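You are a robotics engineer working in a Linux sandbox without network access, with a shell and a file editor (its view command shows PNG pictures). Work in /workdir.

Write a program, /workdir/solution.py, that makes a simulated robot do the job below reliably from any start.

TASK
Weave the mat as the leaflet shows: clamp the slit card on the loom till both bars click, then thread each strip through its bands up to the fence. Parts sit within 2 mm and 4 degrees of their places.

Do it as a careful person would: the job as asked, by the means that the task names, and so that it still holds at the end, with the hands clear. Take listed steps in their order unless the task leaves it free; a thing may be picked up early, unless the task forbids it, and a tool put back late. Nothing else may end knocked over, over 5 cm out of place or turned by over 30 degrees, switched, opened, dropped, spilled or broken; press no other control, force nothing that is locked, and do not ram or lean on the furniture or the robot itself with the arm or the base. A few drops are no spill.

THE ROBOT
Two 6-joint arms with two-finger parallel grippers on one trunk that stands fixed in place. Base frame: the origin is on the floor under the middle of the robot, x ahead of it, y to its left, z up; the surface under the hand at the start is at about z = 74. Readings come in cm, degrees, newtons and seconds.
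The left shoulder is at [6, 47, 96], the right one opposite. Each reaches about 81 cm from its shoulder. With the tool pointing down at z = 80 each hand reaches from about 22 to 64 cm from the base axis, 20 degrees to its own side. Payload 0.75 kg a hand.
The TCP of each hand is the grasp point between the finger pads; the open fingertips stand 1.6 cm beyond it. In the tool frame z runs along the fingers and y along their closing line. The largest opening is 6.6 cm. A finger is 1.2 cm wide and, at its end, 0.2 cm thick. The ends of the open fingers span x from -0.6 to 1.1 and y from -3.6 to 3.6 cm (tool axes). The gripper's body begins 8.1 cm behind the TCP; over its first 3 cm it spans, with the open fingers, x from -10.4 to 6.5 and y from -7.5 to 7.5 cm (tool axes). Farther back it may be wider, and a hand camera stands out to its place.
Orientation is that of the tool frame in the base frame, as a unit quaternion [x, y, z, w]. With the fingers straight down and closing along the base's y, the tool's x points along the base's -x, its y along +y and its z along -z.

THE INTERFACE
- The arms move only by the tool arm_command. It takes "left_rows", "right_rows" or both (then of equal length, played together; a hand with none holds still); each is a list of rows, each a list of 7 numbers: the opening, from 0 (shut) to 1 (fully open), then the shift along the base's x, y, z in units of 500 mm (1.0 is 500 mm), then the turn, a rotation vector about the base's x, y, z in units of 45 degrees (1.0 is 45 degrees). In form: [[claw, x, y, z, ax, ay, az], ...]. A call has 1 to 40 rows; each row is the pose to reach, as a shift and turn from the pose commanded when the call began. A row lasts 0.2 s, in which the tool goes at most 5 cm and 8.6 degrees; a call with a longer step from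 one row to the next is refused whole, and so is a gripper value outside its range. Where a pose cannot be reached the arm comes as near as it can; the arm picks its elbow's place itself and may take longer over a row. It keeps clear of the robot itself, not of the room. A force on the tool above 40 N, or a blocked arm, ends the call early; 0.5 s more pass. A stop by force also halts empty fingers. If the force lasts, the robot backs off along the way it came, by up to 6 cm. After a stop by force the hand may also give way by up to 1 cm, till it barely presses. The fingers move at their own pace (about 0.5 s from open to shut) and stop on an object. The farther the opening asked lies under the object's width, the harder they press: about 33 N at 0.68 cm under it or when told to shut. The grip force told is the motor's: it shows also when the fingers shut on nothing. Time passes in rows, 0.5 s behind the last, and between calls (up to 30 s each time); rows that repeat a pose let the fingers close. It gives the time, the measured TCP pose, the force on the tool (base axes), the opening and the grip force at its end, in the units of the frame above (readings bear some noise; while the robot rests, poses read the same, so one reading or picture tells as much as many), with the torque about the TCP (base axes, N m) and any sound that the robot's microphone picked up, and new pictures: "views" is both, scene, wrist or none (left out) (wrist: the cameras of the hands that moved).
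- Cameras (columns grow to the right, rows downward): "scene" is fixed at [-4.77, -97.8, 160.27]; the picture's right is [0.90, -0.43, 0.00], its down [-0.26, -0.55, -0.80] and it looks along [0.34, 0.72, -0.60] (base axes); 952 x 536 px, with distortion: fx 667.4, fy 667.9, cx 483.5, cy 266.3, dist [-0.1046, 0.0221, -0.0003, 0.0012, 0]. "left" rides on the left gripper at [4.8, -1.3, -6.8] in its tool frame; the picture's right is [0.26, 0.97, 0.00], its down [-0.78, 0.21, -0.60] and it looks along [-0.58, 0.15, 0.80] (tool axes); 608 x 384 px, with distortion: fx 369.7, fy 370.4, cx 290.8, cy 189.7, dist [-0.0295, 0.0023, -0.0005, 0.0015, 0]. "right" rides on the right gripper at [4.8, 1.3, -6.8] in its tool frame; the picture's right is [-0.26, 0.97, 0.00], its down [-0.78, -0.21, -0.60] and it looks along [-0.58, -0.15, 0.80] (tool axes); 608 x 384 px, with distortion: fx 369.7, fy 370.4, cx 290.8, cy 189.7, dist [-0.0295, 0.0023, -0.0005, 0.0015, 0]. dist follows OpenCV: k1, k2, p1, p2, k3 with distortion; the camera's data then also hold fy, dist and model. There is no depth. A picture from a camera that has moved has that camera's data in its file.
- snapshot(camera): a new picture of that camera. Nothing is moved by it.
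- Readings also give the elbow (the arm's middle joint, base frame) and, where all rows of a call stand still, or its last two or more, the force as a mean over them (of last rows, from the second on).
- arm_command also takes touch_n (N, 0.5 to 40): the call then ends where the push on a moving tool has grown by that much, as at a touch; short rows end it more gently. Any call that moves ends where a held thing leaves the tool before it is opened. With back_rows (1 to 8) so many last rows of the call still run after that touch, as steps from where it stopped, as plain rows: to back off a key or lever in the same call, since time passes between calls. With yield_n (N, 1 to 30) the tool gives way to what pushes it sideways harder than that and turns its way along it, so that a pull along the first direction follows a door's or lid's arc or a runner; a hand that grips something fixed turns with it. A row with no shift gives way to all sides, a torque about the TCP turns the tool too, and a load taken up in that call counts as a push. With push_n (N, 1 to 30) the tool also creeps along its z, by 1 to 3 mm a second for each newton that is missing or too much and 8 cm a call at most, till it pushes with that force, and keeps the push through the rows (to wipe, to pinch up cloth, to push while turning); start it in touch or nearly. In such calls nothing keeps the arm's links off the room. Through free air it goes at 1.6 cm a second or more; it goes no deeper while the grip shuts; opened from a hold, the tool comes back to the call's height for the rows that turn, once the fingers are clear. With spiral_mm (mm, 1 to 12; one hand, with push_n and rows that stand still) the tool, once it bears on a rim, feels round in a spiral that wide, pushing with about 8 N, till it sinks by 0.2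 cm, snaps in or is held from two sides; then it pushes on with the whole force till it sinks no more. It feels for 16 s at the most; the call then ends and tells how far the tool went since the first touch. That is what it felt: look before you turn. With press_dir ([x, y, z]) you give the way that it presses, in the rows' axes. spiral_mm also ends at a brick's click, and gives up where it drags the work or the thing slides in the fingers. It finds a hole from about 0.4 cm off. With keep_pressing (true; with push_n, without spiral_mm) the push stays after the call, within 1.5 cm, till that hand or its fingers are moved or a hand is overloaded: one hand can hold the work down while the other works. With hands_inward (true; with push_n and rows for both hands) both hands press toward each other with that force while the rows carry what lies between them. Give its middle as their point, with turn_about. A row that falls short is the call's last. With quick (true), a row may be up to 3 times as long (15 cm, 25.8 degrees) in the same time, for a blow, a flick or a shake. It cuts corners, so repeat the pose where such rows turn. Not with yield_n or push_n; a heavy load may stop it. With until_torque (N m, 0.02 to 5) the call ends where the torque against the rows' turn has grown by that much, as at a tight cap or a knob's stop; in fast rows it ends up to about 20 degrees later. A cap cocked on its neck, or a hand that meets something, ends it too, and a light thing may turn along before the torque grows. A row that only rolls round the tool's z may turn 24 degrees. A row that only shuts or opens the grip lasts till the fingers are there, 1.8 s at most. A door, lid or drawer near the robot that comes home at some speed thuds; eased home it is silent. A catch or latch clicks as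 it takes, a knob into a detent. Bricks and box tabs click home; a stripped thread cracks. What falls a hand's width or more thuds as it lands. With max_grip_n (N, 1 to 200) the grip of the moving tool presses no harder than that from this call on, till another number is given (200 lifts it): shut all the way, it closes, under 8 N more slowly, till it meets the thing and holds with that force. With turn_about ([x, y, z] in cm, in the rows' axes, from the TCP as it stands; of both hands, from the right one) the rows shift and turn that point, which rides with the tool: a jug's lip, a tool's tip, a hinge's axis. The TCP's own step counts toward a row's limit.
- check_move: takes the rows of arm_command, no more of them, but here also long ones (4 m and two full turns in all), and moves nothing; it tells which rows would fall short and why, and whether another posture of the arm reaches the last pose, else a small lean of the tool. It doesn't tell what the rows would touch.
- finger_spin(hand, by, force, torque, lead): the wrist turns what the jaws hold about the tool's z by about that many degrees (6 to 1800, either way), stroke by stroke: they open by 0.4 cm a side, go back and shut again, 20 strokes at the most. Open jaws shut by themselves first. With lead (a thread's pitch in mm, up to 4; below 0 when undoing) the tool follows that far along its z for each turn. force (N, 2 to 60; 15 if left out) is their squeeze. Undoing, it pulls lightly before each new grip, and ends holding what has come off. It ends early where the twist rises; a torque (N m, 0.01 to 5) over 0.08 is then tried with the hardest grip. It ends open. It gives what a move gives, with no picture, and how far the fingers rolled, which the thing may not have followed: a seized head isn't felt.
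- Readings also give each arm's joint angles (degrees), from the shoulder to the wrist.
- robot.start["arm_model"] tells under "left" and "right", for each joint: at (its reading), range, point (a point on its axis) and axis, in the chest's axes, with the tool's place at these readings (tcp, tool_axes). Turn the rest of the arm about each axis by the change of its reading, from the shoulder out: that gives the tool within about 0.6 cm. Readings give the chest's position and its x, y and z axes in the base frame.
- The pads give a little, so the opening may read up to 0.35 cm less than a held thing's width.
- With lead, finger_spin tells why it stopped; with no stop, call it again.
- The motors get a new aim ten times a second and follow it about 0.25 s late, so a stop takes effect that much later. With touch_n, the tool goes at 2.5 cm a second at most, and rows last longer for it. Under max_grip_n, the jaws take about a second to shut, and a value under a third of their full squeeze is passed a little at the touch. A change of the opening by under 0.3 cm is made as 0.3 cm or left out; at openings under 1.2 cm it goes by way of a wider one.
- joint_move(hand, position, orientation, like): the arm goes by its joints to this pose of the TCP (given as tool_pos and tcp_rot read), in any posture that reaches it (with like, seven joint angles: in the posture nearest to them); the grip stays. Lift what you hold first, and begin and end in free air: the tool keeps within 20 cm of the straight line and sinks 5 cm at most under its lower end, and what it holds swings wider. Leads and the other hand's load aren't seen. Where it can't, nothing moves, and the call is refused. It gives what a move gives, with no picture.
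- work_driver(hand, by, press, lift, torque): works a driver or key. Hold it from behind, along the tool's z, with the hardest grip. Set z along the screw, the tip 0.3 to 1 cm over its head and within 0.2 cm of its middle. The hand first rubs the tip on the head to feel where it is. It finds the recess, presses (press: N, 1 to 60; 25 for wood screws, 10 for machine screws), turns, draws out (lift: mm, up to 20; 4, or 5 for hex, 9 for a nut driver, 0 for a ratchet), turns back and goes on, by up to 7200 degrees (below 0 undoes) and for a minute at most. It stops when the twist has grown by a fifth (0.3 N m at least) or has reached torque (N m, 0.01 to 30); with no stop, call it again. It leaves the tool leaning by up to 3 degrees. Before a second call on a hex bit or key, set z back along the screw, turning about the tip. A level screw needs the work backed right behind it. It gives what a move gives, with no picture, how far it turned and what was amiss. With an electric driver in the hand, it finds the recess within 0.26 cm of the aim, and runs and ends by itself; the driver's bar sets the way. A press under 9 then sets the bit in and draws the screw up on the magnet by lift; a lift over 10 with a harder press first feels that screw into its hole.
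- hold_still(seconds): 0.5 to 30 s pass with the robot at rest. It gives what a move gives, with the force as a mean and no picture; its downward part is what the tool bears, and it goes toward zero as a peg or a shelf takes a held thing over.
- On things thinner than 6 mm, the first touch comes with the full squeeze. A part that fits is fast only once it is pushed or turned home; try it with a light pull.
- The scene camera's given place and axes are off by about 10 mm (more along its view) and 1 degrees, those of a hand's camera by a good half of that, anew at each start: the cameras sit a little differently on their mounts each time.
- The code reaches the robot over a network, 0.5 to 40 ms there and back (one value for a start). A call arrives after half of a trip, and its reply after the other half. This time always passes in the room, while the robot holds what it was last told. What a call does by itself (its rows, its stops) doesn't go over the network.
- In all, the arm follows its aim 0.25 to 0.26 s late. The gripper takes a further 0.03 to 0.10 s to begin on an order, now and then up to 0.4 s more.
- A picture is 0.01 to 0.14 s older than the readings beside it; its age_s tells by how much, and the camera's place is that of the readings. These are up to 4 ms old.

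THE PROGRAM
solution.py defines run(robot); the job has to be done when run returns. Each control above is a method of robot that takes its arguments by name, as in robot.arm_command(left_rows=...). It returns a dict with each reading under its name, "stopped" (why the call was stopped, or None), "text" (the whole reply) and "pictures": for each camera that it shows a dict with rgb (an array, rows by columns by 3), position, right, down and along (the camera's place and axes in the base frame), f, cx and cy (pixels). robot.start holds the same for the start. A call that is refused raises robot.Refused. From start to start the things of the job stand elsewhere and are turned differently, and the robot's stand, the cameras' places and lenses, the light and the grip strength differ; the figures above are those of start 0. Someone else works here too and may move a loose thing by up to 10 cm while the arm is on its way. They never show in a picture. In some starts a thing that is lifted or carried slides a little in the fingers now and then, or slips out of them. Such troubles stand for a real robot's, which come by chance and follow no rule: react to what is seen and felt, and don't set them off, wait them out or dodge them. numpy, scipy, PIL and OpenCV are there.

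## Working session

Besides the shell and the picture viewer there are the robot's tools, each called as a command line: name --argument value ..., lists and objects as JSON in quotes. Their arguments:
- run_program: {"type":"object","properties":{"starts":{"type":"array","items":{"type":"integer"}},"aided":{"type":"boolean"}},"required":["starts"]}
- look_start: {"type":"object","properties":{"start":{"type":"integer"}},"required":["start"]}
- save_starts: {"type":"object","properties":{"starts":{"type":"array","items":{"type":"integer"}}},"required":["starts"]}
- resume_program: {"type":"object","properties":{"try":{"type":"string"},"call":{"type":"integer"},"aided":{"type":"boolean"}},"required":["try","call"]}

Start 0 reads:
time: 0.0
left_tool_pos: [34.99, 5.01, 103.05]
left_tcp_rot: [0.002, 1.0, 0.01, -0.007]
left_contact_force: [-1.1, 1.7, 0.1]
left_wrist_torque: [-0.03, -0.02, 0.03]
left_finger_gap: 6.59
left_finger_force: 0.1
left_joint angles: [55.4, 35.0, 0.0, 43.8, 0.1, 102.6, 55.1]
left_elbow: [18.5, 28.8, 117.2]
right_tool_pos: [36.48, -20.29, 103.66]
right_tcp_rot: [-0.003, 1.0, -0.007, -0.009]
right_contact_force: [-0.2, 0.6, 0.4]
right_wrist_torque: [-0.01, -0.01, 0.01]
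right_finger_gap: 6.59
right_finger_force: 0.1
right_joint angles: [41.2, 9.8, 0.0, 81.9, 0.0, 89.5, 40.9]
right_elbow: [14.3, -39.79, 124.52]
chest position: [0.01, -0.0, 96.0]
chest axes: [[1.0, 0.0, 0.0], [0.0, 1.0, 0.0], [0.0, 0.0, 1.0]]
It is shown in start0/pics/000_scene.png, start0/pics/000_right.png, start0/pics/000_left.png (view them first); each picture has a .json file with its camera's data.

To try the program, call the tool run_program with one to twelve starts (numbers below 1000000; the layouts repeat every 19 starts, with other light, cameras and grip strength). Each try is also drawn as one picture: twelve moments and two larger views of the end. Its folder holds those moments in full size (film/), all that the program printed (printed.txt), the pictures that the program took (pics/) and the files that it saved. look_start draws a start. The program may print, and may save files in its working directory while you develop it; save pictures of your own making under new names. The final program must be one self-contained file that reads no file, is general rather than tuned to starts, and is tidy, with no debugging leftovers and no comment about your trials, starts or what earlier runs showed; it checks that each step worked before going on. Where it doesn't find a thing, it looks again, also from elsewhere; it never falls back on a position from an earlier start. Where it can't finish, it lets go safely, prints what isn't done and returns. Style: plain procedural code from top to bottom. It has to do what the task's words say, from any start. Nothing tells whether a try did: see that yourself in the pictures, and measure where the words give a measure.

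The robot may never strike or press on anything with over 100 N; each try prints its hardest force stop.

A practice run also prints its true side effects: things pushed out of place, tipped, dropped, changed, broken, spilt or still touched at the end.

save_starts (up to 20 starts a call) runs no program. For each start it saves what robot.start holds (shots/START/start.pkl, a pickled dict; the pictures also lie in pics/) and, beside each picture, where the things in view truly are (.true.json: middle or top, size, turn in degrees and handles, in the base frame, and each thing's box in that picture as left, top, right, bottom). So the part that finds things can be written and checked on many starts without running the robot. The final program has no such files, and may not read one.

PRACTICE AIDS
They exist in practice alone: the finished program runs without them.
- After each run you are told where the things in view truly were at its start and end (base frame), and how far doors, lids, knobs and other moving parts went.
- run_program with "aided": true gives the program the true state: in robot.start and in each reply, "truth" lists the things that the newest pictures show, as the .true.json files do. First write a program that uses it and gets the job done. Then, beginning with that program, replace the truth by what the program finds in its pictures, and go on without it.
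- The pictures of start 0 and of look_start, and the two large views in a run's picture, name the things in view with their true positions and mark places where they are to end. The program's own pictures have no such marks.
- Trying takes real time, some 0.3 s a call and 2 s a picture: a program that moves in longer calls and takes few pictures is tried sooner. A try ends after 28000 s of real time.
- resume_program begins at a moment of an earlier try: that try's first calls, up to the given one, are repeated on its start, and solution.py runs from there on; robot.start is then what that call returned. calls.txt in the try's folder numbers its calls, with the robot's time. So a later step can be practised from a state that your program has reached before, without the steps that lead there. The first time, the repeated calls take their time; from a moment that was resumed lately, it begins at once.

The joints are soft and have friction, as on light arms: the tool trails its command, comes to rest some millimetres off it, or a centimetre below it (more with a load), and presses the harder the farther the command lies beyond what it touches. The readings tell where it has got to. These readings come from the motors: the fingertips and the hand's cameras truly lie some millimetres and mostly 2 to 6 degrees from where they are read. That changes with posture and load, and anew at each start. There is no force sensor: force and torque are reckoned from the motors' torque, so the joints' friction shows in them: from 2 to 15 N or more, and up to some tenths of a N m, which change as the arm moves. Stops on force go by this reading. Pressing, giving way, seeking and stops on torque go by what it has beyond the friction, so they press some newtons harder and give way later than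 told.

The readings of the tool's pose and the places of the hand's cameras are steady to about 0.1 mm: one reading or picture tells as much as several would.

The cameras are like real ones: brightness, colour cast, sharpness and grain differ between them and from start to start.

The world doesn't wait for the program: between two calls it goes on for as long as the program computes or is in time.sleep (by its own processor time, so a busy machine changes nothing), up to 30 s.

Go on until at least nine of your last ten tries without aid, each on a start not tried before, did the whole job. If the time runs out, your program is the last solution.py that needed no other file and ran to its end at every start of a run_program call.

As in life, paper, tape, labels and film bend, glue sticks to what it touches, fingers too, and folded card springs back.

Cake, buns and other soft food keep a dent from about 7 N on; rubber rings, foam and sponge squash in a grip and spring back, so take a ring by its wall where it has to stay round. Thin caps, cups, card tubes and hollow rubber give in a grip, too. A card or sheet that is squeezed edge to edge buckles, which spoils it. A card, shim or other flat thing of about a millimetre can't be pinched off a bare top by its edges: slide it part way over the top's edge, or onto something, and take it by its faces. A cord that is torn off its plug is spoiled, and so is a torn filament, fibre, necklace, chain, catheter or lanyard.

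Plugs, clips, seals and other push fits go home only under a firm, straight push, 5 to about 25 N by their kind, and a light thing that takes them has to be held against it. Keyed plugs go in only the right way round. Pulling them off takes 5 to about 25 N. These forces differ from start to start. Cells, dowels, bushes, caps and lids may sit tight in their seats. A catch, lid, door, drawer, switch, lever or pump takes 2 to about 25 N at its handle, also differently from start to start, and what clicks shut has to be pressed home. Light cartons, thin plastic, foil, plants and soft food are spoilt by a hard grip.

```bash
cd /workdir; ls -laR . | head -50; for f in start0/pics/*.json; do echo $f; cat $f; echo; done
```

```text
.:
total 16
drwxr-xr-x  4 agent agent 4096 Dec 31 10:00 .
drwxr-xr-x 22 root  root  4096 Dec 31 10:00 ..
drwxr-xr-x  2 agent agent 4096 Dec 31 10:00 pics
drwxr-xr-x  3 agent agent 4096 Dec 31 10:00 start0

./pics:
total 8
drwxr-xr-x 2 agent agent 4096 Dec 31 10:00 .
drwxr-xr-x 4 agent agent 4096 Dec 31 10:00 ..

./start0:
total 12
drwxr-xr-x 3 agent agent 4096 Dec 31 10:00 .
drwxr-xr-x 4 agent agent 4096 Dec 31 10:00 ..
drwxr-xr-x 2 agent agent 4096 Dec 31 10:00 pics

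./start0/pics:
total 1368
drwxr-xr-x 2 agent agent   4096 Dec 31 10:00 .
drwxr-xr-x 3 agent agent   4096 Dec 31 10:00 ..
-rw-r--r-- 1 agent agent    272 Jan  1  1970 000_left.json
-rw-r--r-- 1 agent agent 312263 Jan  1  1970 000_left.png
-rw-r--r-- 1 agent agent    276 Jan  1  1970 000_right.json
-rw-r--r-- 1 agent agent 352749 Jan  1  1970 000_right.png
-rw-r--r-- 1 agent agent    275 Jan  1  1970 000_scene.json
-rw-r--r-- 1 agent agent 708125 Jan  1  1970 000_scene.png
start0/pics/000_left.json
{"position": [30.35, 3.6, 109.96], "right": [-0.2522, 0.9674, 0.0232], "down": [0.7852, 0.1906, 0.5891], "along": [0.5655, 0.1668, -0.8077], "f": 369.7, "cx": 290.8, "cy": 189.7, "fy": 370.4, "dist": [-0.0295, 0.0023, -0.0005, 0.0015, 0], "model": "radial", "age_s": 0.03}
start0/pics/000_right.json
{"position": [31.78, -18.88, 110.53], "right": [0.251, 0.9678, -0.0172], "down": [0.787, -0.1938, 0.5858], "along": [0.5636, -0.1606, -0.8102], "f": 369.7, "cx": 290.8, "cy": 189.7, "fy": 370.4, "dist": [-0.0295, 0.0023, -0.0005, 0.0015, 0], "model": "radial", "age_s": 0.031}
start0/pics/000_scene.json
{"position": [-4.77, -97.8, 160.27], "right": [0.9024, -0.4309, 0.0], "down": [-0.2605, -0.5457, -0.7964], "along": [0.3431, 0.7187, -0.6047], "f": 667.4, "cx": 483.5, "cy": 266.3, "fy": 667.9, "dist": [-0.1046, 0.0221, -0.0003, 0.0012, 0], "model": "radial", "age_s": 0.017}
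```

View /workdir/start0/pics/000_scene.png

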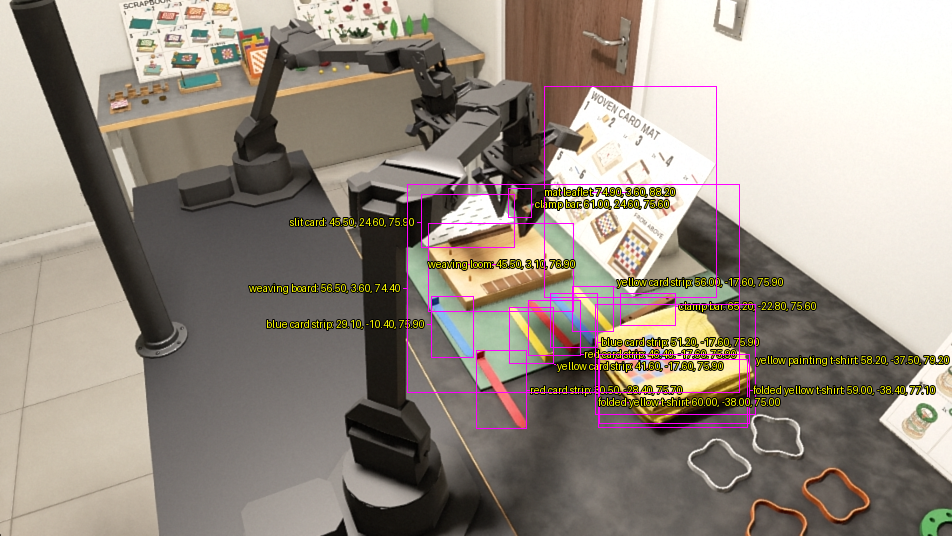

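View /workdir/start0/pics/000_right.png

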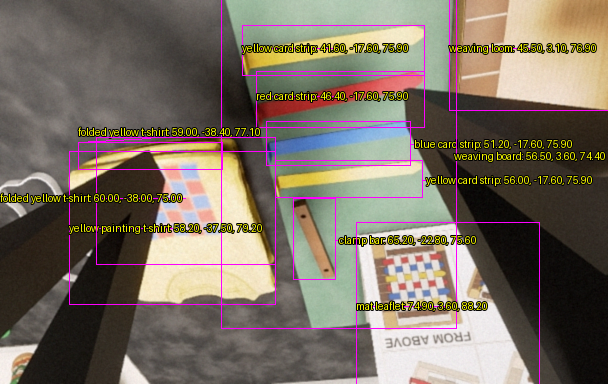

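View /workdir/start0/pics/000_left.png

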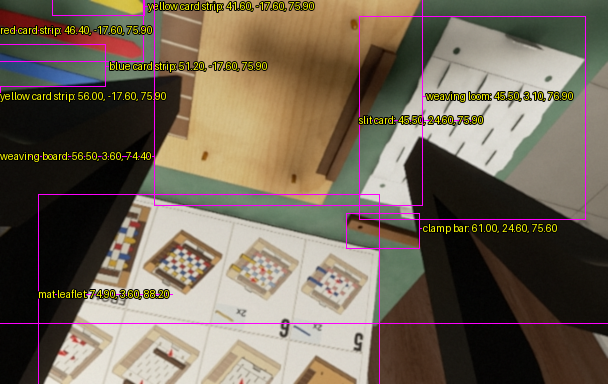

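save_starts --starts '[0,1,2,3,4,5,6,7,8,9,10,11,12,13,14,15,16,17,18,19]'

```text
shots/0: start.pkl, pics/000_scene.true.json, pics/000_right.true.json, pics/000_left.true.json
shots/1: start.pkl, pics/000_scene.true.json, pics/000_right.true.json, pics/000_left.true.json
shots/2: start.pkl, pics/000_scene.true.json, pics/000_right.true.json, pics/000_left.true.json
shots/3: start.pkl, pics/000_scene.true.json, pics/000_right.true.json, pics/000_left.true.json
shots/4: start.pkl, pics/000_scene.true.json, pics/000_right.true.json, pics/000_left.true.json
shots/5: start.pkl, pics/000_scene.true.json, pics/000_right.true.json, pics/000_left.true.json
shots/6: start.pkl, pics/000_scene.true.json, pics/000_right.true.json, pics/000_left.true.json
shots/7: start.pkl, pics/000_scene.true.json, pics/000_right.true.json, pics/000_left.true.json
shots/8: start.pkl, pics/000_scene.true.json, pics/000_right.true.json, pics/000_left.true.json
shots/9: start.pkl, pics/000_scene.true.json, pics/000_right.true.json, pics/000_left.true.json
shots/10: start.pkl, pics/000_scene.true.json, pics/000_right.true.json, pics/000_left.true.json
shots/11: start.pkl, pics/000_scene.true.json, pics/000_right.true.json, pics/000_left.true.json
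shots/12: start.pkl, pics/000_scene.true.json, pics/000_right.true.json, pics/000_left.true.json
shots/13: start.pkl, pics/000_scene.true.json, pics/000_right.true.json, pics/000_left.true.json
shots/14: start.pkl, pics/000_scene.true.json, pics/000_right.true.json, pics/000_left.true.json
shots/15: start.pkl, pics/000_scene.true.json, pics/000_right.true.json, pics/000_left.true.json
shots/16: start.pkl, pics/000_scene.true.json, pics/000_right.true.json, pics/000_left.true.json
shots/17: start.pkl, pics/000_scene.true.json, pics/000_right.true.json, pics/000_left.true.json
shots/18: start.pkl, pics/000_scene.true.json, pics/000_right.true.json, pics/000_left.true.json
shots/19: start.pkl, pics/000_scene.true.json, pics/000_right.true.json, pics/000_left.true.json
```

```bash
cd /workdir; ls -R shots | head -40; cat shots/0/pics/*scene*.true.json; nproc; free -g; python3 -c "import cv2, scipy, numpy, sys; print(cv2.__version__, scipy.__version__, numpy.__version__, sys.version)"
```

```text
shots:
0
1
10
11
12
13
14
15
16
17
18
19
2
3
4
5
6
7
8
9

shots/0:
pics
start.pkl

shots/0/pics:
000_left.json
000_left.png
000_left.true.json
000_right.json
000_right.png
000_right.true.json
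000_scene.json
000_scene.png
000_scene.true.json

shots/1:
pics
start.pkl
{"time_s": 0.0, "things": [{"name": "slit card", "centre": [45.5, 24.6, 75.9], "size": [14.0, 22.4, 2.0], "yaw": -88.0, "tilt": 0, "foot_top_z": [74.9, 76.9], "box": [421, 194, 514, 247]}, {"name": "red card strip", "centre": [46.4, -17.6, 75.9], "size": [16.4, 1.7, 2.0], "yaw": -88.0, "tilt": 0, "foot_top_z": [74.9, 76.9], "box": [528, 300, 580, 355]}, {"name": "blue card strip", "centre": [29.1, -10.4, 75.9], "size": [16.4, 1.7, 2.0], "yaw": 91.0, "tilt": 0, "foot_top_z": [74.9, 76.9], "box": [431, 296, 473, 357]}, {"name": "yellow card strip", "centre": [56.0, -17.6, 75.9], "size": [16.4, 1.7, 2.0], "yaw": -92.0, "tilt": 0, "foot_top_z": [74.9, 76.9], "box": [572, 286, 613, 331]}, {"name": "red card strip", "centre": [30.5, -28.4, 75.7], "size": [16.4, 1.7, 2.0], "yaw": 91.0, "tilt": 5, "foot_top_z": [73.9, 77.5], "box": [476, 350, 526, 428]}, {"name": "blue card strip", "centre": [51.2, -17.6, 75.9], "size": [16.4, 1.7, 2.0], "yaw": -90.0, "tilt": 0, "foot_top_z": [74.9, 76.9], "box": [550, 293, 597, 347]}, {"name": "yellow card strip", "centre": [41.6, -17.6, 75.9], "size": [16.4, 1.7, 2.0], "yaw": -92.0, "tilt": 0, "foot_top_z": [74.9, 76.9], "box": [509, 307, 553, 363]}, {"name": "clamp bar", "centre": [61.0, 24.6, 75.6], "size": [13.2, 1.6, 1.4], "yaw": -93.0, "tilt": 0, "foot_top_z": [74.9, 76.3], "box": [508, 188, 531, 217]}, {"name": "clamp bar", "centre": [65.2, -22.8, 75.6], "size": [13.2, 1.6, 1.4], "yaw": 8.0, "tilt": 0, "foot_top_z": [74.9, 76.3], "box": [620, 293, 675, 325]}, {"name": "weaving loom", "centre": [45.5, 3.1, 76.9], "size": [20.0, 24.0, 4.1], "yaw": -90.0, "tilt": 0, "foot_top_z": [74.9, 79.0], "box": [428, 223, 573, 311]}, {"name": "weaving board", "centre": [56.5, 3.6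, 74.4], "size": [60.0, 58.0, 0.9], "yaw": -90.0, "tilt": 0, "foot_top_z": [74.0, 74.9], "box": [407, 184, 739, 392]}, {"name": "yellow painting t-shirt", "centre": [58.2, -37.5, 79.2], "corners": [[48.8, -28.5, 79.9], [48.2, -46.2, 78.7], [68.3, -47.5, 78.3], [68.4, -28.4, 80.0]], "top_z": 81.4, "own_corners": [[69.2, -35.0, 79.5], [68.9, -42.5, 78.9], [61.0, -44.2, 79.1], [61.2, -31.2, 79.2]], "lies_open": 0.28, "neck": [69.3, -37.3, 79.1], "box": [595, 304, 755, 414]}, {"name": "folded yellow t-shirt", "centre": [59.0, -38.4, 77.1], "size": [18.9, 22.9, 2.1], "yaw": -89.0, "tilt": 0, "foot_top_z": [76.1, 78.2], "box": [599, 354, 749, 423]}, {"name": "folded yellow t-shirt", "centre": [60.0, -38.0, 75.0], "size": [18.9, 22.9, 2.1], "yaw": -91.0, "tilt": 0, "foot_top_z": [73.8, 76.2], "box": [598, 359, 747, 427]}, {"name": "mat leaflet", "centre": [74.9, 3.6, 88.2], "size": [42.0, 19.3, 26.5], "yaw": -90.0, "tilt": 0, "foot_top_z": [74.9, 101.4], "box": [544, 86, 716, 297]}]}2
               total        used        free      shared  buff/cache   available
Mem:               3           0           3           0           0           3
Swap:              0           0           0
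4.12.0 1.16.1 2.3.5 3.13.15 (main, Aug  5 2026, 12:25:43) [GCC 15.3.0]
```

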